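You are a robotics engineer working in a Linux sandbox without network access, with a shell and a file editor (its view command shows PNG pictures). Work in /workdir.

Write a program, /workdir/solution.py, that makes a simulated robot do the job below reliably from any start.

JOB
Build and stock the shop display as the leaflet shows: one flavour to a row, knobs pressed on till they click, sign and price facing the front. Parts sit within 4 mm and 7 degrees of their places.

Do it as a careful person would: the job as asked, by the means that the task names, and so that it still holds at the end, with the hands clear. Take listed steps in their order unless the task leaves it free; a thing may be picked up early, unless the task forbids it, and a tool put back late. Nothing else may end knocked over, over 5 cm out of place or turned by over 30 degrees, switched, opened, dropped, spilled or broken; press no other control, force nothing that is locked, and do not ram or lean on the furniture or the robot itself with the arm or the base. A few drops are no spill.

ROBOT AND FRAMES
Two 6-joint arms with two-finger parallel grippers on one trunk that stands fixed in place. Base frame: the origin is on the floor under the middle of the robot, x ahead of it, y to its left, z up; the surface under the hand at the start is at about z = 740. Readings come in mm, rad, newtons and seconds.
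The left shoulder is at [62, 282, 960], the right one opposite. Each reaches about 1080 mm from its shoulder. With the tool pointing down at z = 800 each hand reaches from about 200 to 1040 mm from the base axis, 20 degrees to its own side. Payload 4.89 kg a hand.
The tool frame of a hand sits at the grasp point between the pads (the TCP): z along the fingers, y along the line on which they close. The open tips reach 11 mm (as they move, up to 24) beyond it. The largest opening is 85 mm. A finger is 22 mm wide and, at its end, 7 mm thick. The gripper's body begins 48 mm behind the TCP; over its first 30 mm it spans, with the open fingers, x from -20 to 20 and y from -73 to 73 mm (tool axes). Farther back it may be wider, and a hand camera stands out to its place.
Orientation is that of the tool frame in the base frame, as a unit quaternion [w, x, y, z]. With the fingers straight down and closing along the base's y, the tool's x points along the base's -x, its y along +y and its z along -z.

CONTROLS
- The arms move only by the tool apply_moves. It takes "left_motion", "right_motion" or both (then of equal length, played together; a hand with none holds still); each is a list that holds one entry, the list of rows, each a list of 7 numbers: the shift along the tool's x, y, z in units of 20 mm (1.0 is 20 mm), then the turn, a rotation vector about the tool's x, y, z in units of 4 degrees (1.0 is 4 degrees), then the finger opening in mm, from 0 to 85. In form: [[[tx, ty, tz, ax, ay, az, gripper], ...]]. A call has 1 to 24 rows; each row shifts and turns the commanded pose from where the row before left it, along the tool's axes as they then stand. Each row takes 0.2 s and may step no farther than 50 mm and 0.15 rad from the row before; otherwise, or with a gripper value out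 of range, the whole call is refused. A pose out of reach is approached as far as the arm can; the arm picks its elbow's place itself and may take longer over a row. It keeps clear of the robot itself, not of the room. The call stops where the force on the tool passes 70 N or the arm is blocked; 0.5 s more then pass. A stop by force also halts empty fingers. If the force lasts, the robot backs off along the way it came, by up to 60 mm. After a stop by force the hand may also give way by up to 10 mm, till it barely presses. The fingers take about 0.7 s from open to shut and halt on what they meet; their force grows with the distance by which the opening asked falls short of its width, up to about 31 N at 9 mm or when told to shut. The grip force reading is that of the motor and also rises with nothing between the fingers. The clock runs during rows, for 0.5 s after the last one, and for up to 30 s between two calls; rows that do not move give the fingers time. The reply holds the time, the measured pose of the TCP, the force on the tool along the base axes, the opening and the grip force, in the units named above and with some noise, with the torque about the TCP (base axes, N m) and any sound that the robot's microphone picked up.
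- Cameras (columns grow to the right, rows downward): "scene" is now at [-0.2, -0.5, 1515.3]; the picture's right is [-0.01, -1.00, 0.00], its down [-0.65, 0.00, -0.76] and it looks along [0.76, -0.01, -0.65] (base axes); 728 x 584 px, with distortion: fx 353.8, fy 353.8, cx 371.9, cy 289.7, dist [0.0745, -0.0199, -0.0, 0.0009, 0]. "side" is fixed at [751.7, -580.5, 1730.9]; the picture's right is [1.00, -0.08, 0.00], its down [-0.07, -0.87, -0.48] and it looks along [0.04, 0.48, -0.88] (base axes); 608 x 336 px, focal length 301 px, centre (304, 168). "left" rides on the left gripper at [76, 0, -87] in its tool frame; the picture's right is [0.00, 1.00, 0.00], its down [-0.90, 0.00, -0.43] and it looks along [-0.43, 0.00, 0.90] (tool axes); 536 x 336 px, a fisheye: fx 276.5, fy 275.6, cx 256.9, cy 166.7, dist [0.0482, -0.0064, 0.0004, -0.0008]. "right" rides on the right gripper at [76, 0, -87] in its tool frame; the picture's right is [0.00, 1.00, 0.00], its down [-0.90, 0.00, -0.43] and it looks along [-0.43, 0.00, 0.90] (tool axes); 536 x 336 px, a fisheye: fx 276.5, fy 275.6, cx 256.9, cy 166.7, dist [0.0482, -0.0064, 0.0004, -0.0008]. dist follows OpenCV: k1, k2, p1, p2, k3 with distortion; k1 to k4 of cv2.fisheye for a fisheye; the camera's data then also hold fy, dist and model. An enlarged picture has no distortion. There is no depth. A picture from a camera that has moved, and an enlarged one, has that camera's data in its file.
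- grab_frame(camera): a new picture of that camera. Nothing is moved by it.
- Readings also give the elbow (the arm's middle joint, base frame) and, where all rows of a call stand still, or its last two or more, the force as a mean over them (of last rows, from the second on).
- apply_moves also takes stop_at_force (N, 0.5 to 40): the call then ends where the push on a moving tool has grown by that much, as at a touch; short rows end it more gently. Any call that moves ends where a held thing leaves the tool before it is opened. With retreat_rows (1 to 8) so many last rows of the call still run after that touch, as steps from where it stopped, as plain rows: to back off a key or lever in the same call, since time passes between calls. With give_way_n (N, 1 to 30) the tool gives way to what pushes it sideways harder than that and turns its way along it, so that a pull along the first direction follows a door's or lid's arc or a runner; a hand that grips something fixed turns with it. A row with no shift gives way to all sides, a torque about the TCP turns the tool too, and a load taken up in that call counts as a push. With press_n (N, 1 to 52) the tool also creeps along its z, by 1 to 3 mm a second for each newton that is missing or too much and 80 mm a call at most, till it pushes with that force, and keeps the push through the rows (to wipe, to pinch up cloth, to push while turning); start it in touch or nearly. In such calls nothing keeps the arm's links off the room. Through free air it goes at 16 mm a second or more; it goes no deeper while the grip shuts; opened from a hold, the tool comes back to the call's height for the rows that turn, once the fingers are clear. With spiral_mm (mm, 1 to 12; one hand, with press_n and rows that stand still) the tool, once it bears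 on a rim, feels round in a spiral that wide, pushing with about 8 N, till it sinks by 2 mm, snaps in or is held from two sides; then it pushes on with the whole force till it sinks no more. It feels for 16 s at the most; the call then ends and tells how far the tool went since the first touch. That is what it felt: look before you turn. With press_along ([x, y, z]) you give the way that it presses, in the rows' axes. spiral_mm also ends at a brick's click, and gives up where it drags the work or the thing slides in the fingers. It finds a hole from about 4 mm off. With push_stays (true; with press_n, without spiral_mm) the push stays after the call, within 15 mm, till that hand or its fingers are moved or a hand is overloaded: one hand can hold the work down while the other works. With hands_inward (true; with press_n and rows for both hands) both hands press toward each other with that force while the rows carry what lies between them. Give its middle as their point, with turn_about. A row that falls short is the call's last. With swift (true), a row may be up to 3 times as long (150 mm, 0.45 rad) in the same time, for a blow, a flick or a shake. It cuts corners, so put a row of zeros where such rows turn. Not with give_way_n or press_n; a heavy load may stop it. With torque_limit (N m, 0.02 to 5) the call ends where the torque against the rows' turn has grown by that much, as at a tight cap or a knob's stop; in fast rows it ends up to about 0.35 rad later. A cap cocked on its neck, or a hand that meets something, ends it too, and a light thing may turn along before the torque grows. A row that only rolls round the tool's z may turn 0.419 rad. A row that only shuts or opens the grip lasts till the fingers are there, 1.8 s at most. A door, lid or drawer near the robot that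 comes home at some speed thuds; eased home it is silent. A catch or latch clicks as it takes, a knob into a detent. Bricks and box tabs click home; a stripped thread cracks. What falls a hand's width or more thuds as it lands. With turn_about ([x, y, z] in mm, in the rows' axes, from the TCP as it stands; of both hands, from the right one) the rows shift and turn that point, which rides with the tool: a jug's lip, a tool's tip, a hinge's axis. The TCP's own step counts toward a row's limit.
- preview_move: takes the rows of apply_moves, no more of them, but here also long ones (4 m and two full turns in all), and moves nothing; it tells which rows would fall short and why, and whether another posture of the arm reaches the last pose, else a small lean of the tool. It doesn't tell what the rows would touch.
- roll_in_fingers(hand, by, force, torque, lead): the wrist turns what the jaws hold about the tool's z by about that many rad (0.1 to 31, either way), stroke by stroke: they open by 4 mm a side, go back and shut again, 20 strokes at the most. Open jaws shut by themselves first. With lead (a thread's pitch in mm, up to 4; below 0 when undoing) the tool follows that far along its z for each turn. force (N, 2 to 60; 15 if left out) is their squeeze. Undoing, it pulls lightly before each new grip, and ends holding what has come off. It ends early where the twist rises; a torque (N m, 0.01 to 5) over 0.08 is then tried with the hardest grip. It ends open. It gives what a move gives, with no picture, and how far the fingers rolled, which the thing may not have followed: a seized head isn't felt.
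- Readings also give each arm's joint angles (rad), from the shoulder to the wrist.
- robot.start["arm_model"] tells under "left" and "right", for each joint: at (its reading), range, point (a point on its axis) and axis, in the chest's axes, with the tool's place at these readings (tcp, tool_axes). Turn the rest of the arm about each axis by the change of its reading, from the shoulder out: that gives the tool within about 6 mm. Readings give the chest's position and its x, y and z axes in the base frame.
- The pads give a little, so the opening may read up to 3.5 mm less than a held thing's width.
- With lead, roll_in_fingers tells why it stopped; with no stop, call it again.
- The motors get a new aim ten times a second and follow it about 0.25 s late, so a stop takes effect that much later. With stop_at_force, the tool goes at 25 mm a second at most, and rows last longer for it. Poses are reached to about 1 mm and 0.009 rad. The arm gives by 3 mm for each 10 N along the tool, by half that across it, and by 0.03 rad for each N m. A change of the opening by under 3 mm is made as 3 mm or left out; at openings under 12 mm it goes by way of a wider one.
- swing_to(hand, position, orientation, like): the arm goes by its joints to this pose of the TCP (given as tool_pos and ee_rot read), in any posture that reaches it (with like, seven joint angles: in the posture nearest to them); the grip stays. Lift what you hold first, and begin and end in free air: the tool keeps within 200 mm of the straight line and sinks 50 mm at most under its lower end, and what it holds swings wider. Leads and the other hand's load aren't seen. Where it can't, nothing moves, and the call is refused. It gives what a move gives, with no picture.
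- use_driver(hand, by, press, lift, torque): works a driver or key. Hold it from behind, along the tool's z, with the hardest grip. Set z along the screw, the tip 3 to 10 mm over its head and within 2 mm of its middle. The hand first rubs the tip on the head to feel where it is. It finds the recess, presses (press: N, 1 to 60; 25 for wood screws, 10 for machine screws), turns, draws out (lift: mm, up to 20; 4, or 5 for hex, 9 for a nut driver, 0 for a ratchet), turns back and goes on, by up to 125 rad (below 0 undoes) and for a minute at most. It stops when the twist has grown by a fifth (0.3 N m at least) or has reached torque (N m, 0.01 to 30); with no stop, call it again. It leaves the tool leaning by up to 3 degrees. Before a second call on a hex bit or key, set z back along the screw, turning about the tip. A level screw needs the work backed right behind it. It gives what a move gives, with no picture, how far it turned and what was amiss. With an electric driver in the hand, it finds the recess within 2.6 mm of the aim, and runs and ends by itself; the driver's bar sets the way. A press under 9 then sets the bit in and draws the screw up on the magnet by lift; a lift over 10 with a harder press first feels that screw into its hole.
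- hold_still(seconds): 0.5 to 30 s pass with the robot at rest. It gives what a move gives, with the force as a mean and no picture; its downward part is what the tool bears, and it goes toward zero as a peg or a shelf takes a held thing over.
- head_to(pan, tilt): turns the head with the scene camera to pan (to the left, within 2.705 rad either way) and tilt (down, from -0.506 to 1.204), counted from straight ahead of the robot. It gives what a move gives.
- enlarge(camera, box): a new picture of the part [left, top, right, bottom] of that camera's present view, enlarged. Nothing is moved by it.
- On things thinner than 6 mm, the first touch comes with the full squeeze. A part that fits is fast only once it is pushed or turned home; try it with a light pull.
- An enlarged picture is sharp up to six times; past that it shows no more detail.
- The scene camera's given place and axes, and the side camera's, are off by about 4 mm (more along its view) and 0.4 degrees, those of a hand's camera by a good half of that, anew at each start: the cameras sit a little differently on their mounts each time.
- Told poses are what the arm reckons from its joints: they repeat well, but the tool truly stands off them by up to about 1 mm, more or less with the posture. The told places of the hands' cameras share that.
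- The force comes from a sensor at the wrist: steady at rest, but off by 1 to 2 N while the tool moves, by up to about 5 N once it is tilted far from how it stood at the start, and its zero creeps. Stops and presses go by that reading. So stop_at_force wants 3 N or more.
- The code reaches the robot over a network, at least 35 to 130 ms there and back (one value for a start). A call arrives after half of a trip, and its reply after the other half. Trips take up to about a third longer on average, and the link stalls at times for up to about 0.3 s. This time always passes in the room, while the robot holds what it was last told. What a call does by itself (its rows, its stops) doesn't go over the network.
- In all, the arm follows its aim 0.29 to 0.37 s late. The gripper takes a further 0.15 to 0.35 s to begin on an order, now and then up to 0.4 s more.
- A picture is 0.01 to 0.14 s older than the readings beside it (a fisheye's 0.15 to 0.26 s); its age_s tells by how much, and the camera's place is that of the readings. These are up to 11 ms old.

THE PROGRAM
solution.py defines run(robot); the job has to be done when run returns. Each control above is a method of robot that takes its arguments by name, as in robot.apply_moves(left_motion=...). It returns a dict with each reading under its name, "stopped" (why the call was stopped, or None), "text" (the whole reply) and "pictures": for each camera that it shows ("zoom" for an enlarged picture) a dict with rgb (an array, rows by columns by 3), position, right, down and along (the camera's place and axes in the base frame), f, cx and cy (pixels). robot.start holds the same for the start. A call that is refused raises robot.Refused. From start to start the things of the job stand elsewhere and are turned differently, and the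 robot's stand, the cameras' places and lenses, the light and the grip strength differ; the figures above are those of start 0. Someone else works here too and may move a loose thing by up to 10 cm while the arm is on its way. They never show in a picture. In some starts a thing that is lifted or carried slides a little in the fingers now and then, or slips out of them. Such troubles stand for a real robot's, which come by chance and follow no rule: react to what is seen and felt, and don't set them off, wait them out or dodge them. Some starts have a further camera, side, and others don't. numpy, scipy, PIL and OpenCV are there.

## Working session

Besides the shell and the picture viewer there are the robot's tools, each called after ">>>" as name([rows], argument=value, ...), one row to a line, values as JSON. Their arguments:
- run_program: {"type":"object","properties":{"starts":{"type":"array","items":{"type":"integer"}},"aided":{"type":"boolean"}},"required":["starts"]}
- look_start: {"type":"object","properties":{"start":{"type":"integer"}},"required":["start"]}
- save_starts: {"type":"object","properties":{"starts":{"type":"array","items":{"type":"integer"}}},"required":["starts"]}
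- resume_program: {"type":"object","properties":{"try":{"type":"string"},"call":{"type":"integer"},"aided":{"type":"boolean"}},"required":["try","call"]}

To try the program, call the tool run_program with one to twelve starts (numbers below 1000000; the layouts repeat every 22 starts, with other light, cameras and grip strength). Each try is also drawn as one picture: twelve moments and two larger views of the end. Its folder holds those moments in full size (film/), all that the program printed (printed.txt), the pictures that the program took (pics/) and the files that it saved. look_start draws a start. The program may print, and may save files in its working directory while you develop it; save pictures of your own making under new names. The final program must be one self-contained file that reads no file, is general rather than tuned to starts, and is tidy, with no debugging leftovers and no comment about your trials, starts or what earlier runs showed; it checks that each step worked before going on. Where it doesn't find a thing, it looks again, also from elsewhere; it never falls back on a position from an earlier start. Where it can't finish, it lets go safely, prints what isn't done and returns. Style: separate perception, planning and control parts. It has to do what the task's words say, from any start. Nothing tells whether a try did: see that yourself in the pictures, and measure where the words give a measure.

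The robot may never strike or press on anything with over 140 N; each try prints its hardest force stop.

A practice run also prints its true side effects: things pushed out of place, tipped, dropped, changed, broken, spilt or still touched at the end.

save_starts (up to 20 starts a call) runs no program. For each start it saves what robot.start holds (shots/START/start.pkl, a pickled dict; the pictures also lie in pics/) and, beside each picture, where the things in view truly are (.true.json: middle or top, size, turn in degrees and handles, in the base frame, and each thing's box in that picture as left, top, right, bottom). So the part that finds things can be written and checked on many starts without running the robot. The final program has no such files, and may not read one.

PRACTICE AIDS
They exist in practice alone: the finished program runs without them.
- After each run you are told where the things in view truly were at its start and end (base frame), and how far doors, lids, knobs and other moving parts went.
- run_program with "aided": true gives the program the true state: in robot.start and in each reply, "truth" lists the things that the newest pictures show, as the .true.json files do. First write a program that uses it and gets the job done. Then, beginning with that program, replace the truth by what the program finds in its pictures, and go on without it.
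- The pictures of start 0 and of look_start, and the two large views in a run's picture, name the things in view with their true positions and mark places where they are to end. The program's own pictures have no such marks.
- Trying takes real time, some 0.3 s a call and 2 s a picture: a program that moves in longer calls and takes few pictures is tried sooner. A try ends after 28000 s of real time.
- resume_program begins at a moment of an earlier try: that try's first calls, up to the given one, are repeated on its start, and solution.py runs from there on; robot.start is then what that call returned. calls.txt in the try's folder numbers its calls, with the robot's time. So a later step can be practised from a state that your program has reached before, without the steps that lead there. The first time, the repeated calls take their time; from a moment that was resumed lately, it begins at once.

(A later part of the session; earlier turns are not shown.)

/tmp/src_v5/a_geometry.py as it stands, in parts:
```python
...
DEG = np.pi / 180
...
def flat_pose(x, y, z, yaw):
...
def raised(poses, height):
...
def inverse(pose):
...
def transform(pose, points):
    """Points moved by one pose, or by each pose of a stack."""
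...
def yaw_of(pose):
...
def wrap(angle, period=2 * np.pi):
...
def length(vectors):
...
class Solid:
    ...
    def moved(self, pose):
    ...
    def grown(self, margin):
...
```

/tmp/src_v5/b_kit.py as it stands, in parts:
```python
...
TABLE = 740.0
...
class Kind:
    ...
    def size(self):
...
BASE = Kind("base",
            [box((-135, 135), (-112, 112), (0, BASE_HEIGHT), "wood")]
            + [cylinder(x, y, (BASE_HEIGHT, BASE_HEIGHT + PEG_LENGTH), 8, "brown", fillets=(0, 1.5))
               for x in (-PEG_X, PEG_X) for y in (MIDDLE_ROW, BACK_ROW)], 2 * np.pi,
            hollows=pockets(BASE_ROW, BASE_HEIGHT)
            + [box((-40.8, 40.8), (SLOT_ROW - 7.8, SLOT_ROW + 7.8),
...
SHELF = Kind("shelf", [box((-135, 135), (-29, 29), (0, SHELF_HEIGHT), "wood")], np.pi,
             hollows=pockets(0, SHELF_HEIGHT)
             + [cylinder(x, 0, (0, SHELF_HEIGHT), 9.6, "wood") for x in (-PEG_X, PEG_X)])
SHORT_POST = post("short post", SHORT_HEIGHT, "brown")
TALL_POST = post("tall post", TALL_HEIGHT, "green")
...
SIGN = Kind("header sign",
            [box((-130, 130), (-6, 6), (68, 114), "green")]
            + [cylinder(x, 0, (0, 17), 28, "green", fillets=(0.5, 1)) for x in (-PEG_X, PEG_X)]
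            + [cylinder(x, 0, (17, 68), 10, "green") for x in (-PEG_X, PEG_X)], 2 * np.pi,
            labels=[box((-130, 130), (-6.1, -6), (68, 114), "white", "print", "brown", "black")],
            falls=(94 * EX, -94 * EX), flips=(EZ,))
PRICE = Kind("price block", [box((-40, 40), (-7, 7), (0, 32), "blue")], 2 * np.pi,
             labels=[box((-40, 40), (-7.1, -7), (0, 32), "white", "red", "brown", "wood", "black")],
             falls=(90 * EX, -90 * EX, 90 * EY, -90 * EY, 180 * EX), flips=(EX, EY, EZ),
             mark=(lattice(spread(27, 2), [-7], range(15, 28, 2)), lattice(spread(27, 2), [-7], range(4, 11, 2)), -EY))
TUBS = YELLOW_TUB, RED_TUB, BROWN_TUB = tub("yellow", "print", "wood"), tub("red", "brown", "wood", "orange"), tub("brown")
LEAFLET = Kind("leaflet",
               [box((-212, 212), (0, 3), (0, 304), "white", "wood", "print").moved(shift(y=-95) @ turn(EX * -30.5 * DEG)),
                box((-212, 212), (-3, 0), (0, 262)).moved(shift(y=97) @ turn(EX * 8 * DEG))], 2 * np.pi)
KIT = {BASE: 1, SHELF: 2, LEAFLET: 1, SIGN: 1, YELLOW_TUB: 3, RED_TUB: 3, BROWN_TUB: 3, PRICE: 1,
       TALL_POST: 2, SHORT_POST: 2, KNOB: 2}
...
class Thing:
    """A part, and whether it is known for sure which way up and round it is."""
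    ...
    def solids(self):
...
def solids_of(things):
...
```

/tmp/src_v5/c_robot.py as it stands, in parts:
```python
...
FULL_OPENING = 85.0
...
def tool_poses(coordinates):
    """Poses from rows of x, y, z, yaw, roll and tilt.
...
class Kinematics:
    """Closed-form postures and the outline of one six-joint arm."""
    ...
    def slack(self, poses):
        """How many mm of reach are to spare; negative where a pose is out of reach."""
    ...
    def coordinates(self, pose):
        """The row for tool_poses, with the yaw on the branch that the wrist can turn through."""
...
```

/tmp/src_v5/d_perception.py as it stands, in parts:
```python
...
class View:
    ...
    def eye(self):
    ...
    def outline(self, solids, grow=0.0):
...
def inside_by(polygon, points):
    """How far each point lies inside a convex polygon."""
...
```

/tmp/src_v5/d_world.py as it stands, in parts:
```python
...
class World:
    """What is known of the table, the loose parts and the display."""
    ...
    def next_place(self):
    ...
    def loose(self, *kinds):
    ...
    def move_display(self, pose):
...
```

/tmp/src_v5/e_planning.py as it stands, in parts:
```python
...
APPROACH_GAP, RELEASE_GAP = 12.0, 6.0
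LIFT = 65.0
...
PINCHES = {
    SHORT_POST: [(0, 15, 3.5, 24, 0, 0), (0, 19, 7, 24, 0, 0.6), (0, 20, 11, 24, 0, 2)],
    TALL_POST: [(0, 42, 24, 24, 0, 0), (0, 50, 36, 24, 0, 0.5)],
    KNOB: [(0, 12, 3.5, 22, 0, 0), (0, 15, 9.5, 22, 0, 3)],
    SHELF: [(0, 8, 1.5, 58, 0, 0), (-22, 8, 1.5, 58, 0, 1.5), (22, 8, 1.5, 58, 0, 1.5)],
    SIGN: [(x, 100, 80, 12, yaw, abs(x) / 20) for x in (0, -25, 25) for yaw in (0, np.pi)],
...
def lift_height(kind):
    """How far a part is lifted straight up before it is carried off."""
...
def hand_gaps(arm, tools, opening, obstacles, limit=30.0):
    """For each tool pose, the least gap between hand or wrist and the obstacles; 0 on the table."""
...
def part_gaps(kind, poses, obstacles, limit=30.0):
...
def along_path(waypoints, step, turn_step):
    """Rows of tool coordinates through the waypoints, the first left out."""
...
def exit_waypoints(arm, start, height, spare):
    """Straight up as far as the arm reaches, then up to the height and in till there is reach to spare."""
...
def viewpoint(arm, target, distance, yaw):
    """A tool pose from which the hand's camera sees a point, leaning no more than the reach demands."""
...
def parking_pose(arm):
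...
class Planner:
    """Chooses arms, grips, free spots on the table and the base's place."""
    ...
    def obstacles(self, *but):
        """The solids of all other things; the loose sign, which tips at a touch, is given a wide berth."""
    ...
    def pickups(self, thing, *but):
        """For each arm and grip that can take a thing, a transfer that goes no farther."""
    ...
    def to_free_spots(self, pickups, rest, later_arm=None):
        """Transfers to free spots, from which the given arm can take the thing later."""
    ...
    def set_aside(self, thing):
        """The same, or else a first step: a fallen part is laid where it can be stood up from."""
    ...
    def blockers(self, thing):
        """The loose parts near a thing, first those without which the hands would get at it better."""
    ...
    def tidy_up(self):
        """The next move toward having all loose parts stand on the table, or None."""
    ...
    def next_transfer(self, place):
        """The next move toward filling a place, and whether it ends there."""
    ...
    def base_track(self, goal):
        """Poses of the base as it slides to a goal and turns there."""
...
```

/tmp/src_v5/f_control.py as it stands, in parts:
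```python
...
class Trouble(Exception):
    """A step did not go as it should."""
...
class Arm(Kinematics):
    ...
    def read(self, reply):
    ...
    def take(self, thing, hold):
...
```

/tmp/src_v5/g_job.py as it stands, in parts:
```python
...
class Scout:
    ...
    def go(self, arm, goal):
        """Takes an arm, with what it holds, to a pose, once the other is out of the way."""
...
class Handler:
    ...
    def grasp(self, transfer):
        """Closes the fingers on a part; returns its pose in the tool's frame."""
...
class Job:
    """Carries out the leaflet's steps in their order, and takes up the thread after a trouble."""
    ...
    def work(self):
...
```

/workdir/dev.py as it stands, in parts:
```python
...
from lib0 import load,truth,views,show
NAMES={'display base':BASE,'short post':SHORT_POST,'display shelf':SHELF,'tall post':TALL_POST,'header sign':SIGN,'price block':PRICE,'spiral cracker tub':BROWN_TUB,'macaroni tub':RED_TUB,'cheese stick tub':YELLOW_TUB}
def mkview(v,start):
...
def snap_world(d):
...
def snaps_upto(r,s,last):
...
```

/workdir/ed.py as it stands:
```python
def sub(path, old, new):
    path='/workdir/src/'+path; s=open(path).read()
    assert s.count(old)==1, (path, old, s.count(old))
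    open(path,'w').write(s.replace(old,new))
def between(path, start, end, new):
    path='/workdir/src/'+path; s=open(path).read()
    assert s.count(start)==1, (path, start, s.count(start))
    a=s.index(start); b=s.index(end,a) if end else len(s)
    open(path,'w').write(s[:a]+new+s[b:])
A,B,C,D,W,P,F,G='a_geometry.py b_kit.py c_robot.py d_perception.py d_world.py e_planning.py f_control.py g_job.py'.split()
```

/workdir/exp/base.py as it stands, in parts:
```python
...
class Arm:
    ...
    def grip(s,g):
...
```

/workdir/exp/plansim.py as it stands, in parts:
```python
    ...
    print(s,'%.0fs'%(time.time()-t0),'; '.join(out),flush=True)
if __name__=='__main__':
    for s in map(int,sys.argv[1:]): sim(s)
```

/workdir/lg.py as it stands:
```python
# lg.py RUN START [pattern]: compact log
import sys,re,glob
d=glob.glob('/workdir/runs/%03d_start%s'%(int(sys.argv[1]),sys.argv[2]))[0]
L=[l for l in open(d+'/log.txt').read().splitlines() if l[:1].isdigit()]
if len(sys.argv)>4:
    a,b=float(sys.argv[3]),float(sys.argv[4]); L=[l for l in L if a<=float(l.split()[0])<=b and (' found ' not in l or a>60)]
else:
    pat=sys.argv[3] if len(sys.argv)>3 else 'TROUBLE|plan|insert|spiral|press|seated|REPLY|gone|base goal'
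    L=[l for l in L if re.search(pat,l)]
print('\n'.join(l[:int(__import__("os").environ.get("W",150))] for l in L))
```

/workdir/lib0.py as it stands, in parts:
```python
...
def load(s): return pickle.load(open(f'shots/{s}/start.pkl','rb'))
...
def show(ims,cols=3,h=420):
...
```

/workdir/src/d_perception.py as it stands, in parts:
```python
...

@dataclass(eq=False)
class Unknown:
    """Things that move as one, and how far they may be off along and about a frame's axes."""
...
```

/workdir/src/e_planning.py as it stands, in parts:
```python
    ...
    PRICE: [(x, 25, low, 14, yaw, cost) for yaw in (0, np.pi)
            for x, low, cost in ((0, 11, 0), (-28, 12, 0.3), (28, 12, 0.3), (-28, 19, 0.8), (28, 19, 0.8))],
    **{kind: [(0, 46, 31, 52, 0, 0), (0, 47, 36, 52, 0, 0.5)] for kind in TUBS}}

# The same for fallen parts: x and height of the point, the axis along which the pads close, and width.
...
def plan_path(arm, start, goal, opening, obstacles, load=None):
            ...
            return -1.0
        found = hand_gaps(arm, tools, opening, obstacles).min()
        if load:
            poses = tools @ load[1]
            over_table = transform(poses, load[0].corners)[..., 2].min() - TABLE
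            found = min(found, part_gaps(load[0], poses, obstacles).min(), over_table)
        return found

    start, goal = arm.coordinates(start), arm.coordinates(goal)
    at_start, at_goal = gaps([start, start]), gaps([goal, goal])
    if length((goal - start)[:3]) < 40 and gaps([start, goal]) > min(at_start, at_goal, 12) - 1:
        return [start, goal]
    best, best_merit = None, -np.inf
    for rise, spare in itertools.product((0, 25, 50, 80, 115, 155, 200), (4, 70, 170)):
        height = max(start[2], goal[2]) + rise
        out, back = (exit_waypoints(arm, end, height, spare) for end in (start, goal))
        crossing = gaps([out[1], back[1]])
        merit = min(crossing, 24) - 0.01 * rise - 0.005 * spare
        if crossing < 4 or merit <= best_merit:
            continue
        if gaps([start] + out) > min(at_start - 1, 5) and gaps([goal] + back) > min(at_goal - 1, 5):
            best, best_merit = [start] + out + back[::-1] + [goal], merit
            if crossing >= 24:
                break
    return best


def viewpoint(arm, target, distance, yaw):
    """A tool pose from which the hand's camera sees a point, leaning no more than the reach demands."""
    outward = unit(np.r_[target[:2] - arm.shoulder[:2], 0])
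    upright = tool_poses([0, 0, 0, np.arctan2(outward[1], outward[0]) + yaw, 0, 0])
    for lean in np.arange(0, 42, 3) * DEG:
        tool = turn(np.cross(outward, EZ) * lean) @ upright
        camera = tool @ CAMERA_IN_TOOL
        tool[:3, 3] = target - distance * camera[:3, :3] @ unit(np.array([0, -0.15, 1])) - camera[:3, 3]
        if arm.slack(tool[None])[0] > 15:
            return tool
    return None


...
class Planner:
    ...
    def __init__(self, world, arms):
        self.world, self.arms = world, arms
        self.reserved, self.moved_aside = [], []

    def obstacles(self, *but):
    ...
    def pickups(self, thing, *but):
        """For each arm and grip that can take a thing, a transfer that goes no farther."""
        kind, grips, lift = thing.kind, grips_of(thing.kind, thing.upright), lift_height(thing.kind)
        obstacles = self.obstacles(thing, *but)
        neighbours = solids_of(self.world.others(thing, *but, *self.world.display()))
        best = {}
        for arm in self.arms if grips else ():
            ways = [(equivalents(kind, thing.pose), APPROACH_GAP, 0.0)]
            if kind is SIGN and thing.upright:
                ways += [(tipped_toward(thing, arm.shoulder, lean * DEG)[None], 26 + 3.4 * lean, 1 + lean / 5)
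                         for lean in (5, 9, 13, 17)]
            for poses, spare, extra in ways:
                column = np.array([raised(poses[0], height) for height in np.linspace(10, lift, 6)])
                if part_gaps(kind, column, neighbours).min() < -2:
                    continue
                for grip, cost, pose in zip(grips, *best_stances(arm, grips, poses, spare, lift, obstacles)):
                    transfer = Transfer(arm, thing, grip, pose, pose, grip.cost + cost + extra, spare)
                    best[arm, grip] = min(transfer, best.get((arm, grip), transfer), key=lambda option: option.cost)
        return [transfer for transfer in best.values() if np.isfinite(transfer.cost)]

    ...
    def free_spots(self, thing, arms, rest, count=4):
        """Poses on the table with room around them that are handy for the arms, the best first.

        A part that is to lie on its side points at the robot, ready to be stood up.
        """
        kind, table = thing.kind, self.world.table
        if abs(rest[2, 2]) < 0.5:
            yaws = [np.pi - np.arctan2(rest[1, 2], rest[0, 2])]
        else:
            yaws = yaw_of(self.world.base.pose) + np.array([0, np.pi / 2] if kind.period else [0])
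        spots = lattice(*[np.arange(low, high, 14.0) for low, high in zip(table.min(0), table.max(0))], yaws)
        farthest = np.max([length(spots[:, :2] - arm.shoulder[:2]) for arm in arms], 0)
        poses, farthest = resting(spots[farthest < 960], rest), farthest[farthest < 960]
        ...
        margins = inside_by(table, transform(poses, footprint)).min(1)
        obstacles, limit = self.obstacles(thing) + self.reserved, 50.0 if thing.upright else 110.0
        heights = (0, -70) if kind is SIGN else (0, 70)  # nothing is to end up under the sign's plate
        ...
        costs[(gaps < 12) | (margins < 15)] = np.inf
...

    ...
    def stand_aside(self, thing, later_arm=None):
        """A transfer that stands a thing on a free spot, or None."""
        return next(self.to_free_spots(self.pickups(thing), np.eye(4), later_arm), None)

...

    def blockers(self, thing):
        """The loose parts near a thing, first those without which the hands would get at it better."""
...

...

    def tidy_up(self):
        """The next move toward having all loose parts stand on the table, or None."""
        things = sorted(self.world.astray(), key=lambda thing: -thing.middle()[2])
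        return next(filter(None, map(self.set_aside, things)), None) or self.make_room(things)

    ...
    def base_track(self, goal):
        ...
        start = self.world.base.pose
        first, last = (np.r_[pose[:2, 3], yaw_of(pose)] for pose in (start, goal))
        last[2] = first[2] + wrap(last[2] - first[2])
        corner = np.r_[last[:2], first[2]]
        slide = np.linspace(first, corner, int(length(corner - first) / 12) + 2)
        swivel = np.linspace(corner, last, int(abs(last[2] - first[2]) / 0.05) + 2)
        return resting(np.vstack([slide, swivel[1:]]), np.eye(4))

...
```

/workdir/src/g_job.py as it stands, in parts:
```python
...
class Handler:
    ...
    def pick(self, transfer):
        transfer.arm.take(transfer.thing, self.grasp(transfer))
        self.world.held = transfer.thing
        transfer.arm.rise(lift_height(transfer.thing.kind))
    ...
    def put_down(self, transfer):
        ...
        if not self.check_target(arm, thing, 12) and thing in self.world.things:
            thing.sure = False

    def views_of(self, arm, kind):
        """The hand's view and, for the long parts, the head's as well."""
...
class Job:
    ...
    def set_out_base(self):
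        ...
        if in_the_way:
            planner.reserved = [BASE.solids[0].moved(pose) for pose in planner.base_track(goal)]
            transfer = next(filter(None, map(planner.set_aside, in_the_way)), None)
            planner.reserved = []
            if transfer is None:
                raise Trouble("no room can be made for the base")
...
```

```bash
cd /workdir && python3 - <<'EOF'
from ed import *
between(P,"    def blockers(self, thing):","    def tidy_up(self):",'''    def hindrances(self, thing):
        """The loose parts that hinder the hands from taking a thing, each with the room that a hand needs."""
        gaps = {other: part_gaps(thing.kind, thing.pose[None], other.solids(), 200.0)[0] - other.kind.size[2]
                for other in self.world.loose(*PINCHES) if other is not thing}
        near = sorted((other for other in gaps if gaps[other] < 70), key=gaps.get)[:5]
        without, without_all = {other: self.pickups(thing, other) for other in near}, self.pickups(thing, *near)
        for other in sorted(near, key=lambda other: -len(without[other])):
            if without_all and self.moved_aside.count(other) < 2:
                pickup = min(without[other] or without_all, key=lambda option: option.cost)
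                tool, opening = pickup.start @ pickup.grip.tool, pickup.grip.width + APPROACH_GAP
                yield other, [solid.grown(8.0) for height in (0, LIFT)
                              for solid in pickup.arm.outline(raised(tool, height), min(opening, FULL_OPENING))]

    def clear_away(self, thing, room):
        """A transfer that takes a thing to a free spot outside the solids of a room, or None."""
        self.reserved = room
        transfer = self.set_aside(thing)
        self.reserved = []
        return transfer

    def make_room(self, things):
        """A transfer that takes away a part which hinders the hands from getting at any of the things."""
        return first(self.clear_away(other, room) for thing in things for other, room in self.hindrances(thing))

''')
sub(P,"return next(filter(None, map(self.set_aside, things)), None) or self.make_room(things)","return first(map(self.set_aside, things)) or self.make_room(things)")
sub(P,"return next(self.to_free_spots(self.pickups(thing), np.eye(4), later_arm), None)","return first(self.to_free_spots(self.pickups(thing), np.eye(4), later_arm))")
sub(P,'''@dataclass(eq=False)
class Transfer:''','''def first(options):
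    """The first of the options that is not None, or None."""
    return next(filter(None, options), None)


@dataclass(eq=False)
class Transfer:''')
sub(P,'''        first, last = (np.r_[pose[:2, 3], yaw_of(pose)] for pose in (start, goal))
        last[2] = first[2] + wrap(last[2] - first[2])
        corner = np.r_[last[:2], first[2]]
        slide = np.linspace(first, corner, int(length(corner - first) / 12) + 2)
        swivel = np.linspace(corner, last, int(abs(last[2] - first[2]) / 0.05) + 2)
''','''        begin, end = (np.r_[pose[:2, 3], yaw_of(pose)] for pose in (start, goal))
        end[2] = begin[2] + wrap(end[2] - begin[2])
        corner = np.r_[end[:2], begin[2]]
        slide = np.linspace(begin, corner, int(length(corner - begin) / 12) + 2)
        swivel = np.linspace(corner, end, int(abs(end[2] - begin[2]) / 0.05) + 2)
''')
sub(P,"50.0 if thing.upright else 110.0","50.0 if thing.upright and kind is not SIGN else 110.0")
sub(G,'''            planner.reserved = [BASE.solids[0].moved(pose) for pose in planner.base_track(goal)]
            transfer = next(filter(None, map(planner.set_aside, in_the_way)), None)
            planner.reserved = []
''','''            room = [BASE.solids[0].moved(pose) for pose in planner.base_track(goal)]
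            transfer = first(planner.clear_away(thing, room) for thing in in_the_way)
''')
sub(G,'''                thing.sure = False
            raise Trouble(f"no way''','''                thing.sure = False
            self.planner.moved_aside.clear()
            raise Trouble(f"no way''')
EOF
grep -n "\bfirst\b" src/*.py | grep -v '"""' | cut -c1-150
cat > exp/jobsim.py <<'EOF'
# jobsim.py a b : the job's planning on made-up layouts a..b-1 (below 22: the real ones), no robot
import sys,glob,time,pickle,os
for f in sorted(glob.glob('/workdir/src/[a-g]*.py')): exec(compile(open(f).read(),f,'exec'))
def note(*a): pass
from lib0 import load
K={k.name:k for k in KIT}; ST=load(0)
R={'shelf':((646,869),(-436,-291)),'header sign':((924,1046),(-355,-281)),'tub':((625,1075),(47,533)),'price block':((622,810),(-9,351)),
   'post':((615,1117),(-544,60)),'knob':((624,800),(-240,60))}
def layout(n):
    tab,L=pickle.load(open('/workdir/worlds/world%d.pkl'%(n%22),'rb')); things=[Thing(K[k],p) for k,p in L]
    if n<22: return tab,things
    rng=np.random.default_rng(n); y0=tab.mean(0)[1]; dx=tab.min(0)[0]-602
    out=[t for t in things if t.kind in (BASE,LEAFLET)]
    for t in sorted((t for t in things if t.kind not in (BASE,LEAFLET)),key=lambda t:-t.kind.size.max()):
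        r=R.get(t.kind.name) or R[t.kind.name.split()[-1]]; obs=solids_of(out)
        for i in range(3000):
            yaw=-np.pi/2+rng.uniform(-.2,.2) if t.kind in(SHELF,SIGN) else rng.uniform(-3.14,3.14)
            p=flat_pose(rng.uniform(*r[0])+dx*rng.uniform(),y0+rng.uniform(*r[1]),TABLE,yaw)
            g=min(part_gaps(t.kind,raised(p,h)[None],obs,60.)[0] for h in (0,70,-70))
            if g>(30 if t.kind in TUBS else 20)-i/300 and inside_by(tab,transform(p,t.kind.corners)).min()>3: break
        t.pose=p; out.append(t)
    return tab,out
class Rb:
    start=ST
    class Refused(Exception): pass
def sim(n,world=None):
    job=Job(Rb); W=job.world; out=[]; t0=time.time(); job.calibrated=True
    if world: W.table,W.things,W.steps,W.places=world.table,world.things,world.steps,world.places
    else: W.table,W.things=layout(n)
    for a in job.arms:
        a.pose=a.command=parking_pose(a)
        def travel(w,a=a):
            a.pose=a.command=tool_poses(w[-1])
            if a.load: a.load.pose=a.pose@a.hold
        a.travel=travel
    S,H=job.scout,job.handler
    def carry(t):
        a=t.arm; lift=lift_height(t.thing.kind); a.opening=a.gap=min(t.grip.width+t.spare_opening,85)
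        S.go(a,raised(t.start@t.grip.tool,lift)); a.gap=t.grip.width; a.opening=0
        if t.thing.kind is BASE: W.move_display(t.end); a.pose=a.command=raised(t.end@t.grip.tool,lift); return
        before=t.thing.pose; a.take(t.thing,inverse(t.grip.tool)); W.held=t.thing
        try: S.go(a,raised(t.end@t.grip.tool,lift))
        except Trouble: t.thing.pose=before; raise
        finally: a.load=W.held=None
        t.thing.pose=t.end; a.gap=a.opening=t.grip.width+6
    def aside(t): carry(t); job.planner.moved_aside.append(t.thing); out.append('~'+t.thing.kind.name.replace(' ','')[:7])
    def fit(t,p): carry(t); p.thing=t.thing; p.clicked=True; out.append('.' if t.cost<11 else '(%s %.0f)'%(p.name,t.cost))
    job.put_aside=aside; H.fit=fit; H.slide_base=lambda t:(carry(t),out.append('B'))
    def chk(): job.checked=True
    job.check_display=chk; S.inspect=lambda t:setattr(t,'sure',True); job.recover=lambda n:out.append('!'+str(job.last_setback))
    job.PATIENCE=int(os.environ.get('PAT',12)); job.work()
    print(n,'ok' if job.checked else 'FAIL','%.0fs'%(time.time()-t0),' '.join(out).replace('. ','.')[:400],flush=True)
    if not job.checked: pickle.dump(dict(table=W.table,things=[(t.kind.name,t.pose) for t in W.things],held=None,fitted=[W.things.index(p.thing) if p.thing else None for p in W.places]),open('/tmp/fail%d.pkl'%n,'wb'))
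    return job
if __name__=='__main__':
    for n in (range(int(sys.argv[1]),int(sys.argv[2])) if sys.argv[1]!='l' else map(int,sys.argv[2:])): sim(n)
EOF
python3 - <<'EOF'
import dev
from exp.jobsim import *
S=dev.snaps_upto(23,'213',202); d=S[202]
W=World(); W.table=d['table']; W.things=[Thing(K[n],p) for n,p in d['things']]
for p,i in zip(W.places,d['fitted']): p.thing=None if i is None else W.things[i]
sim(213,W)
EOF
```

```text
src/d_perception.py:315:    def add(points, tangents, first, second, radius, widths=(1e3, 1e3)):
src/d_perception.py:316:        rows.append(np.column_stack((*np.broadcast_arrays(points, tangents, first, second),
src/d_perception.py:332:            for first, second in itertools.product((across, -across), (up, -up)):
src/d_perception.py:333:                add(along + (first + second) * (half - fillet), tangent, first, second, fillet,
src/d_perception.py:357:    points, tangents, first, second = rows[:, :12].reshape(-1, 4, 3).transpose(1, 0, 2)
src/d_perception.py:360:    mantle = length(first) < 0.5
src/d_perception.py:361:    facing = np.stack([dot(first, toward), dot(second, toward)])
src/d_perception.py:363:        sides = np.where(first[:, 2:] > 0.9, second, first)
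src/d_perception.py:367:    lit = np.where((facing[0] > facing[1])[:, None], first, second)
src/d_perception.py:368:    normals *= np.where(mantle | (dot(normals, np.where(crease[:, None], lit, first + second)) > 0), 1, -1)[:, None]
src/d_perception.py:371:    bulge = np.where(crease[:, None], unit(first + second), normals)
src/e_planning.py:220:def first(options):
src/e_planning.py:339:        return first(self.to_free_spots(self.pickups(thing), np.eye(4), later_arm))
src/e_planning.py:395:        return first(self.clear_away(other, room) for thing in things for other, room in self.hindrances(thing))
src/e_planning.py:400:        return first(map(self.set_aside, things)) or self.make_room(things)
src/f_control.py:42:        for first in range(0, len(poses), 24):
src/f_control.py:43:            batch = poses[first:first + 24]
src/g_job.py:393:            transfer = first(planner.clear_away(thing, room) for thing in in_the_way)
213 ok 12s ~headers .................
```

```bash
cd /workdir && sed -i 's/def first(options)/def first_of(options)/; s/return first(/return first_of(/' src/e_planning.py && sed -i 's/transfer = first(planner/transfer = first_of(planner/' src/g_job.py && export OMP_NUM_THREADS=1 OPENBLAS_NUM_THREADS=1 && (timeout 560 python3 exp/jobsim.py 22 60 > /tmp/js1.txt 2>&1 & timeout 560 python3 exp/jobsim.py 60 100 > /tmp/js2.txt 2>&1; wait); cat /tmp/js1.txt /tmp/js2.txt | cut -c1-260
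```

```text
22 ok 14s ~tallpos ~browntu ~knob B ...................
23 ok 19s ~tallpos ~browntu ~knob B ...~headers ................
24 ok 14s ~tallpos ~pricebl B ...~shortpo ................
25 ok 17s ~redtub ~browntu ~browntu B ...................
26 ok 14s ~tallpos ~knob ~knob B ...................
27 FAIL 13s ~yellowt ~knob B .................!no way to get at the price block !no way to get at the price block !no way to get at the price block !no way to get at the price block !no way to get at the price block !no way to get at the price block
28 FAIL 6s ~browntu ~shortpo ~knob ~knob B .!no way to get at the tall post !no way to get at the tall post !no way to get at the tall post !no way to get at the tall post !no way to get at the tall post !no way to get at the tall post
29 ok 15s ~knob B ~headers ...................
30 ok 16s ~browntu ~knob ~knob B .~headers ..................
31 ok 14s ~tallpos ~browntu ~knob B ...................
32 ok 19s ~redtub ~redtub B .~headers ..................
33 ok 21s ~redtub ~shortpo ~knob ~knob B .~headers ..................
34 ok 14s ~browntu ~knob B ...................
35 ok 17s ~pricebl B ...~headers ................
36 ok 14s ~tallpos ~browntu ~knob B ...................
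37 ok 22s ~tallpos ~pricebl ~shortpo ~knob ~knob B ...~headers ................
38 ok 18s ~pricebl ~knob ~knob B .~headers ..................
39 ok 16s ~redtub B .~headers ..................
40 ok 15s ~pricebl ~browntu ~knob B ...~shortpo ................
41 ok 17s ~knob B .~headers ..................
42 ok 15s B ...~headers ................
43 ok 20s ~tallpos ~knob ~knob B .....~headers ..............
44 ok 19s ~pricebl ~shortpo B .~headers ..................
45 ok 14s ~knob B ...................
46 ok 17s ~pricebl ~browntu ~knob B ...................
47 ok 16s B ...~headers ................
48 ok 20s ~redtub ~knob ~knob B .~headers ..................
49 ok 15s ~yellowt ~shortpo ~knob B ...................
50 ok 16s ~tallpos ~pricebl ~shortpo ~knob B ...................
51 ok 21s ~yellowt ~shortpo B .~headers ..................
52 ok 15s ~pricebl ~knob B ...................
53 ok 12s ~knob B ...................
54 ok 13s ~knob B ...................
55 ok 16s ~knob B .~headers ..................
56 ok 17s ~knob B .~headers ..................
60 ok 12s ~browntu ~knob ~knob B ...................
61 ok 15s ~redtub ~knob ~knob B ...................
62 ok 19s ~shortpo ~knob ~knob B ...~headers ................
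63 ok 20s ~redtub B .....~headers ..............
64 ok 13s ~pricebl ~knob B ...................
65 ok 13s ~pricebl B ...................
66 ok 13s ~knob ~knob B ...................
67 ok 16s ~browntu ~knob B ...~headers ................
68 ok 16s ~knob B .~headers ..................
69 ok 16s ~knob B .~headers ..................
70 ok 14s B ...................
71 ok 17s ~redtub ~knob B .~headers ..................
72 ok 18s ~tallpos ~shortpo ~shortpo ~knob ~knob B ...................
73 ok 20s ~knob B .~headers ..~headers ................
74 ok 13s ~pricebl ~knob ~knob B ...................
75 ok 17s ~tallpos ~yellowt ~shortpo B ...................
76 ok 12s B ...................
77 ok 16s ~browntu ~shortpo ~knob B ...................
78 FAIL 13s B ...~headers !no free way for the right arm !no free way for the right arm !no free way for the right arm !no free way for the right arm !no free way for the right arm !no free way for the right arm !no free way for the right arm !no free way for 
79 ok 21s ~tallpos ~redtub ~knob B ...~headers ................
80 ok 19s ~tallpos ~shortpo ~knob ~knob B ...................
81 ok 19s ~pricebl ~shortpo ~knob ~knob B ...................
82 ok 17s ~knob B ...~headers ................
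83 ok 16s ~tallpos ~knob B ...................
84 ok 18s ~tallpos ~knob ~knob B .~headers ..................
85 ok 26s ~pricebl ~browntu ~shortpo B ~headers .................~headers ..
86 ok 14s ~yellowt B ...................
87 ok 14s ~tallpos ~knob ~knob B ...................
88 ok 18s ~yellowt ~shortpo ~knob B ...................
89 ok 18s ~yellowt ~knob B .~headers ..................
90 ok 16s ~tallpos ~yellowt ~browntu ~knob B ...................
91 ok 23s ~yellowt ~browntu ~browntu B ...~headers ................
92 ok 13s ~yellowt ~knob B ...................
```

```bash
cd /workdir && python3 - <<'EOF'
from exp.topview import *
ims=[]
for n in (27,28,78):
    W=snap_world(pickle.load(open('/tmp/fail%d.pkl'%n,'rb'))); ims.append(top(W,str(n)))
    print(n,[(t.kind.name,t.pose[:2,3].round(),round(yaw_of(t.pose)/DEG)) for t in W.loose(PRICE,TALL_POST,SIGN,SHORT_POST,BASE,LEAFLET)])
show(ims,2,300)
EOF
```

```text
27 [('base', array([755., -87.]), -94), ('leaflet', array([1142.,  -13.]), -98), ('header sign', array([1042., -488.]), -95), ('price block', array([812.,  78.]), -178)]
28 [('base', array([780., -85.]), -90), ('leaflet', array([1167.,   66.]), -99), ('header sign', array([1019., -355.]), -97), ('tall post', array([1133., -207.]), -132), ('price block', array([829., 283.]), -111), ('short post', array([ 793., -378.]), -5), ('short post', array([1081., -217.]), -26)]
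78 [('base', array([772., -65.]), -90), ('leaflet', array([1112.,   16.]), -101), ('header sign', array([ 826., -586.]), 0), ('price block', array([801., 253.]), 37), ('short post', array([1055., -218.]), -140)]
```

View /workdir/pics/m.png

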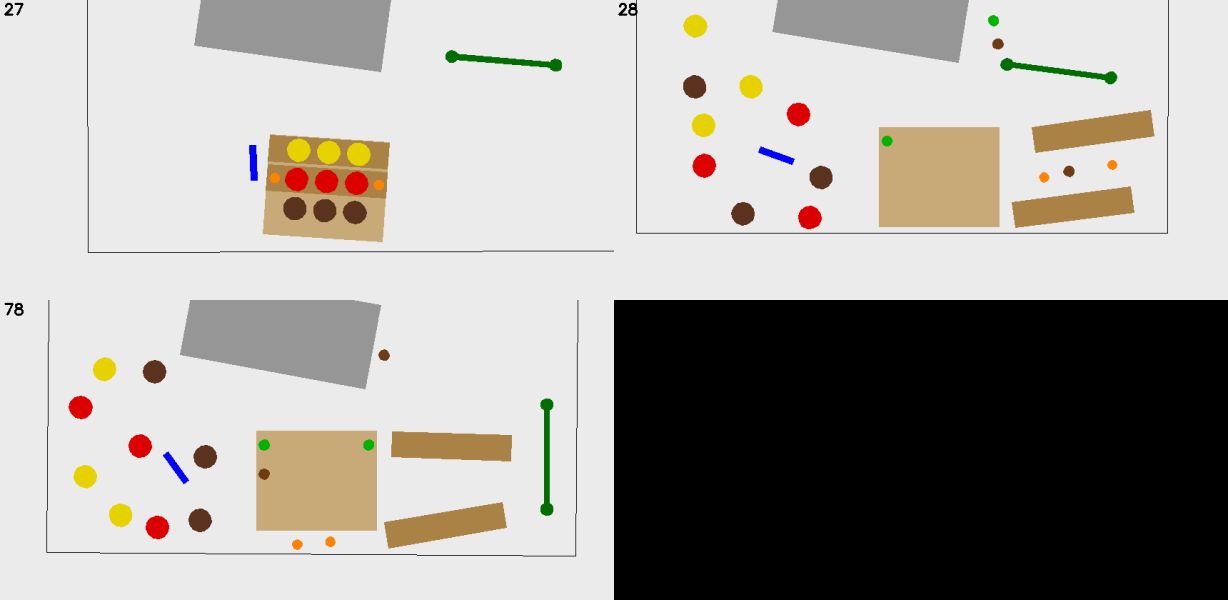

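```bash
cd /workdir && python3 - <<'EOF'
from dev import *
W=snap_world(pickle.load(open('/tmp/fail78.pkl','rb'))); st=load(0); arms=[Kinematics(n,st) for n in('left','right')]; P=Planner(W,arms)
t,f=P.next_transfer(W.next_place()); a=t.arm
print(f,t.cost,a.name,a.coordinates(t.start@t.grip.tool)[3:]/DEG)
goal=raised(t.start@t.grip.tool,LIFT); obs=P.obstacles()
print(hand_gaps(a,goal[None],36,obs),a.slack(goal[None]))
g=a.coordinates(goal); s=a.coordinates(parking_pose(a))
for rise,spare in itertools.product((0,50,115,200),(4,70,170)):
    h=max(s[2],g[2])+rise; out,back=(exit_waypoints(a,e,h,spare) for e in (s,g))
    def gp(w):
        T=tool_poses(np.vstack([w[0],along_path(w,12,.07)])); return round(a.slack(T[1:]).min()),round(hand_gaps(a,T,36,obs).min(),1)
    print(rise,spare,gp([s]+out),gp([out[1],back[1]]),gp([g]+back),np.round(back)[:,:3].ravel())
EOF
```

```text
True 5.113047604519266 right [40.08224441  0.         40.        ]
[5.69602987] [30.79651067]
0 4 (173, np.float64(30.0)) (7, np.float64(30.0)) (5, np.float64(3.1)) [1046. -225. 1031. 1039. -227. 1050.]
0 70 (173, np.float64(30.0)) (77, np.float64(30.0)) (5, np.float64(3.1)) [1046. -225. 1031.  968. -241. 1050.]
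0 170 (173, np.float64(30.0)) (173, np.float64(30.0)) (5, np.float64(3.1)) [1046. -225. 1031.  866. -261. 1050.]
50 4 (180, np.float64(30.0)) (7, np.float64(30.0)) (5, np.float64(3.3)) [1046. -225. 1028. 1023. -230. 1100.]
50 70 (180, np.float64(30.0)) (75, np.float64(30.0)) (5, np.float64(3.3)) [1046. -225. 1028.  952. -244. 1100.]
50 170 (180, np.float64(30.0)) (172, np.float64(30.0)) (5, np.float64(3.3)) [1046. -225. 1028.  850. -264. 1100.]
115 4 (181, np.float64(30.0)) (5, np.float64(30.0)) (1, np.float64(3.2)) [1046. -225. 1046.  999. -234. 1165.]
115 70 (181, np.float64(30.0)) (70, np.float64(30.0)) (1, np.float64(3.2)) [1046. -225. 1046.  929. -248. 1165.]
115 170 (181, np.float64(30.0)) (176, np.float64(30.0)) (1, np.float64(3.2)) [1046. -225. 1046.  811. -272. 1165.]
200 4 (178, np.float64(30.0)) (7, np.float64(30.0)) (6, np.float64(3.3)) [1046. -225. 1025.  952. -244. 1250.]
200 70 (178, np.float64(30.0)) (74, np.float64(30.0)) (6, np.float64(3.3)) [1046. -225. 1025.  874. -259. 1250.]
200 170 (178, np.float64(30.0)) (175, np.float64(30.0)) (6, np.float64(3.3)) [1046. -225. 1025.  748. -284. 1250.]
```

```bash
cd /workdir && python3 - <<'EOF'
from ed import *
between(P,"    start, goal = arm.coordinates(start), arm.coordinates(goal)\n","def viewpoint(",'''    start, goal = arm.coordinates(start), arm.coordinates(goal)
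    at_ends = np.array([gaps([start, start]), gaps([goal, goal])])
    if length((goal - start)[:3]) < 40 and gaps([start, goal]) > min(*at_ends, 12) - 1:
        return [start, goal]
    best, best_merit = None, -np.inf
    for rise, spare in itertools.product((0, 25, 50, 80, 115, 155, 200), (4, 70, 170)):
        height = max(start[2], goal[2]) + rise
        out, back = ([end] + exit_waypoints(arm, end, height, spare) for end in (start, goal))
        crossing = gaps([out[-1], back[-1]])
        merit = min(crossing, 24) - 0.01 * rise - 0.005 * spare
        if crossing < 4 or merit <= best_merit:
            continue
        on_exits = np.array([gaps(out), gaps(back)])
        squeeze = np.maximum(np.minimum(at_ends - 1, 5) - on_exits, 0).sum()
        if np.all(on_exits > np.minimum(at_ends - 1, 1.5)) and merit - 5 * squeeze > best_merit:
            best, best_merit = out + back[::-1], merit - 5 * squeeze
            if crossing >= 24 and not squeeze:
                break
    return best


''')
sub(P,'''(28, 19, 0.8))],
''','''(28, 19, 0.8))]
    + [(0, 24, 12, 80, yaw, 6) for yaw in (-np.pi / 2, np.pi / 2)],
''')
sub(P,"        self.reserved, self.moved_aside = [], []\n","""        self.reserved = []  # solids that nothing is to be put into
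        self.moved_aside = []
        self.tried = []  # each arm and grip tried since a part was last taken
""")
sub(P,'''                    transfer = Transfer(arm, thing, grip, pose, pose, grip.cost + cost + extra, spare)
''','''                    cost += grip.cost + extra + 2 * max(self.tried.count((arm, grip)) - 1, 0)
                    transfer = Transfer(arm, thing, grip, pose, pose, cost, spare)
''')
sub(G,'''        transfer.arm.take(transfer.thing, self.grasp(transfer))
''','''        self.planner.tried.append((transfer.arm, transfer.grip))
        transfer.arm.take(transfer.thing, self.grasp(transfer))
        self.planner.tried.clear()
''')
EOF
sed -i 's/    def carry(t):/    def carry(t):\n        job.planner.tried.append((t.arm,t.grip))/; s/a.gap=t.grip.width; a.opening=0/a.gap=t.grip.width; a.opening=0; job.planner.tried.clear()/; s/if g>(30 if/if length(p[:2,3]-(62,282*np.sign(p[1,3])))<1050 and g>(30 if/' exp/jobsim.py
python3 exp/jobsim.py l 27 78; python3 lg.py 023 220 925 985 | grep -v "settle\|  lies" | cut -c1-200; awk '$2>=925 && $2<=985' runs/023_start220/moves.txt | cut -c1-200
```

```text
27 ok 15s ~yellowt ~knob B ...................
78 ok 16s B ...~headers ................
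929 pic 522 scene
929 pic 523 right
933 pic 526 scene
933 pic 527 right
935 pic 529 scene
935 pic 530 right
935 TROUBLE the header sign has moved
935 plan header sign True header sign right 2.08 [87.8 0.1 8.0]
936 pic 532 scene
936 pic 533 right
940 pic 536 scene
940 pic 537 right
942 pic 539 scene
942 pic 540 right
942 TROUBLE the header sign has moved
949 adrift [-2.1 -1.9 1.9] [-0.5 0.2 -0.1]
949 pic 543 scene
949 pic 544 scene
949 pic 545 scene
949 plan header sign True header sign right 2.08 [87.8 0.1 8.0]
956 pic 547 scene
956 pic 548 right
959 pic 550 scene
959 pic 551 right
961 pic 553 scene
961 pic 554 right
961 TROUBLE the header sign has moved
968 pic 557 scene
968 pic 558 scene
968 pic 559 scene
968 plan header sign True header sign right 2.08 [87.8 0.1 8.0]
974 pic 561 scene
974 pic 562 right
978 pic 565 scene
978 pic 566 right
980 pic 568 scene
980 pic 569 right
980 TROUBLE the header sign has moved
#520 925.8 r [833.5 -300.2 905.6] [0.6 -0.4 -1.5] gap 24.0 F [-0.3 -0.6 -1.4] T [0.09, -0.01, -0.02]   
#521 928.8 r [947.1 -374.6 880.0] [0.7 0.7 -2.1] gap 24.0 F [0.2 -0.8 -1.1] T [0.14, 0.04, 0.0]   
#524 930.2 r [946.2 -375.6 882.1] [0.6 0.4 -2.1] gap 24.0 F [0.6 -0.6 -1.5] T [0.12, 0.11, -0.01]   
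#525 932.7 r [946.3 -375.2 848.2] [0.7 0.8 -2.0] gap 24.0 F [0.6 -0.4 -1.0] T [0.06, 0.12, -0.01] {'stop_at_force': 7.0}  
#528 934.7 r [946.1 -375.0 881.9] [0.5 1.0 -2.1] gap 24.0 F [0.4 -0.6 -2.1] T [0.12, 0.09, 0.0]   
#531 936.5 r [947.2 -380.1 879.8] [1.3 0.9 -2.3] gap 24.0 F [0.7 -0.7 -1.2] T [0.12, 0.16, 0.0]   
#534 937.9 r [945.7 -376.1 881.8] [0.7 0.2 -2.5] gap 24.0 F [0.6 -1.3 -1.6] T [0.23, 0.12, -0.02]   
#535 940.3 r [945.7 -376.3 847.9] [0.7 -0.0 -2.4] gap 24.0 F [0.4 -0.8 -0.7] T [0.11, 0.06, -0.01] {'stop_at_force': 7.0}  
#538 942.3 r [945.5 -376.2 882.1] [0.5 0.1 -2.4] gap 24.0 F [0.5 -0.9 -1.5] T [0.18, 0.07, -0.01]   
#541 944.3 r [945.9 -376.5 912.1] [0.9 -0.2 -2.4] gap 24.0 F [0.2 -0.8 -1.5] T [0.13, 0.04, -0.04]   
#542 949.4 r [482.1 -601.9 1048.1] [2.1 -1.9 -1.9] gap 24.0 F [0.9 -0.4 -0.9] T [0.06, 0.15, -0.03]   
#546 955.9 r [945.9 -377.3 881.9] [-0.3 -0.5 -0.1] gap 24.0 F [0.6 -0.6 -1.4] T [0.11, 0.09, 0.0]   
#549 958.7 r [945.7 -377.2 848.3] [-0.5 -0.4 0.3] gap 24.0 F [0.7 -0.9 -0.8] T [0.12, 0.12, -0.01] {'stop_at_force': 7.0}  
#552 960.8 r [945.6 -377.4 881.5] [-0.6 -0.6 -0.3] gap 24.0 F [0.6 -1.0 -1.6] T [0.17, 0.1, 0.0]   
#555 962.9 r [945.3 -377.3 911.7] [-0.9 -0.5 -0.1] gap 24.0 F [0.3 -0.7 -1.7] T [0.14, 0.06, -0.01]   
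#556 967.9 r [479.7 -600.6 1050.2] [-0.3 -0.6 0.2] gap 24.0 F [0.8 -0.6 -0.8] T [0.09, 0.14, -0.01]   
#560 974.4 r [945.9 -377.3 882.7] [-0.3 -0.3 0.7] gap 24.0 F [0.4 -0.9 -1.0] T [0.14, 0.08, -0.01]   
#563 975.8 r [946.0 -379.3 881.3] [-0.3 -0.6 -0.1] gap 24.0 F [0.5 -0.4 -0.8] T [0.07, 0.09, -0.01]   
#564 978.2 r [945.8 -379.4 847.5] [-0.5 -0.7 0.1] gap 24.0 F [0.9 -0.8 -0.6] T [0.12, 0.16, 0.01] {'stop_at_force': 7.0}  
#567 980.2 r [945.9 -379.4 881.3] [-0.4 -0.7 -0.6] gap 24.0 F [0.8 -1.0 -1.5] T [0.16, 0.14, -0.02]   
#570 982.3 r [946.1 -379.3 912.0] [-0.2 -0.6 0.1] gap 24.0 F [0.3 -0.9 -1.6] T [0.15, 0.08, -0.03]   
```

```bash
cd /workdir && python3 - <<'EOF'
from dev import *
S=snaps_upto(23,'220',600)
for n,d in S.items():
    if n>=520: print(n,d['camera'],[ (p[:2,3].round(1),round(yaw_of(p)/DEG,2)) for k,p in d['things'] if k=='header sign'])
EOF
H=420 python3 sv.py 23 220 522:523e 523:526e 526:527e 527:529e 529:530e 530:532e
```

```text
522 scene [(array([ 946.3, -374.6]), np.float64(-92.37))]
523 right [(array([ 946.3, -374.6]), np.float64(-92.37))]
526 scene [(array([ 946.3, -374.5]), np.float64(-92.23))]
527 right [(array([ 946.3, -374.5]), np.float64(-92.23))]
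529 scene [(array([ 946.1, -380.1]), np.float64(-92.24))]
530 right [(array([ 947.3, -375.1]), np.float64(-92.12))]
532 scene [(array([ 945.9, -380.3]), np.float64(-92.22))]
533 right [(array([ 947.2, -375.1]), np.float64(-92.1))]
536 scene [(array([ 946.4, -374.6]), np.float64(-92.22))]
537 right [(array([ 946.4, -374.6]), np.float64(-92.22))]
539 scene [(array([ 945.9, -381.9]), np.float64(-92.19))]
540 right [(array([ 947.4, -375.2]), np.float64(-92.1))]
543 scene [(array([ 946.2, -376. ]), np.float64(-92.21))]
544 scene [(array([ 946.2, -376. ]), np.float64(-92.21))]
545 scene [(array([ 946.2, -376. ]), np.float64(-92.21))]
547 scene [(array([ 946.2, -376. ]), np.float64(-92.21))]
548 right [(array([ 946.2, -376. ]), np.float64(-92.21))]
550 scene [(array([ 946. , -377.4]), np.float64(-92.24))]
551 right [(array([ 946. , -377.4]), np.float64(-92.24))]
553 scene [(array([ 945.8, -385.2]), np.float64(-92.18))]
554 right [(array([ 947.4, -375.3]), np.float64(-92.12))]
557 scene [(array([ 946.2, -376.2]), np.float64(-92.23))]
558 scene [(array([ 946.2, -376.2]), np.float64(-92.23))]
559 scene [(array([ 946.2, -376.2]), np.float64(-92.23))]
561 scene [(array([ 946.2, -376.2]), np.float64(-92.23))]
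562 right [(array([ 946.2, -376.2]), np.float64(-92.23))]
565 scene [(array([ 946. , -378.2]), np.float64(-92.22))]
566 right [(array([ 946. , -378.2]), np.float64(-92.22))]
568 scene [(array([ 945.7, -385.9]), np.float64(-92.19))]
569 right [(array([ 947.3, -375.3]), np.float64(-92.12))]
572 scene [(array([ 946.2, -375.8]), np.float64(-92.21))]
573 scene [(array([ 946.2, -375.8]), np.float64(-92.21))]
574 scene [(array([ 946.2, -375.8]), np.float64(-92.21))]
576 scene [(array([ 946.2, -375.8]), np.float64(-92.21))]
577 right [(array([ 946.2, -375.8]), np.float64(-92.21))]
579 scene [(array([ 946.1, -376.1]), np.float64(-92.22))]
580 right [(array([ 946.1, -376.1]), np.float64(-92.22))]
582 scene [(array([ 945.6, -384. ]), np.float64(-92.18))]
583 right [(array([ 947.4, -375.3]), np.float64(-92.12))]
586 scene [(array([ 946. , -375.8]), np.float64(-92.23))]
587 scene [(array([ 946. , -375.8]), np.float64(-92.23))]
588 scene [(array([ 946. , -375.8]), np.float64(-92.23))]
590 scene [(array([ 946. , -375.8]), np.float64(-92.23))]
591 right [(array([ 946. , -375.8]), np.float64(-92.23))]
594 scene [(array([ 946.1, -375.9]), np.float64(-92.22))]
595 right [(array([ 946.1, -375.9]), np.float64(-92.22))]
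600 right [(array([840.9, -71.5]), np.float64(-92.17))]
```

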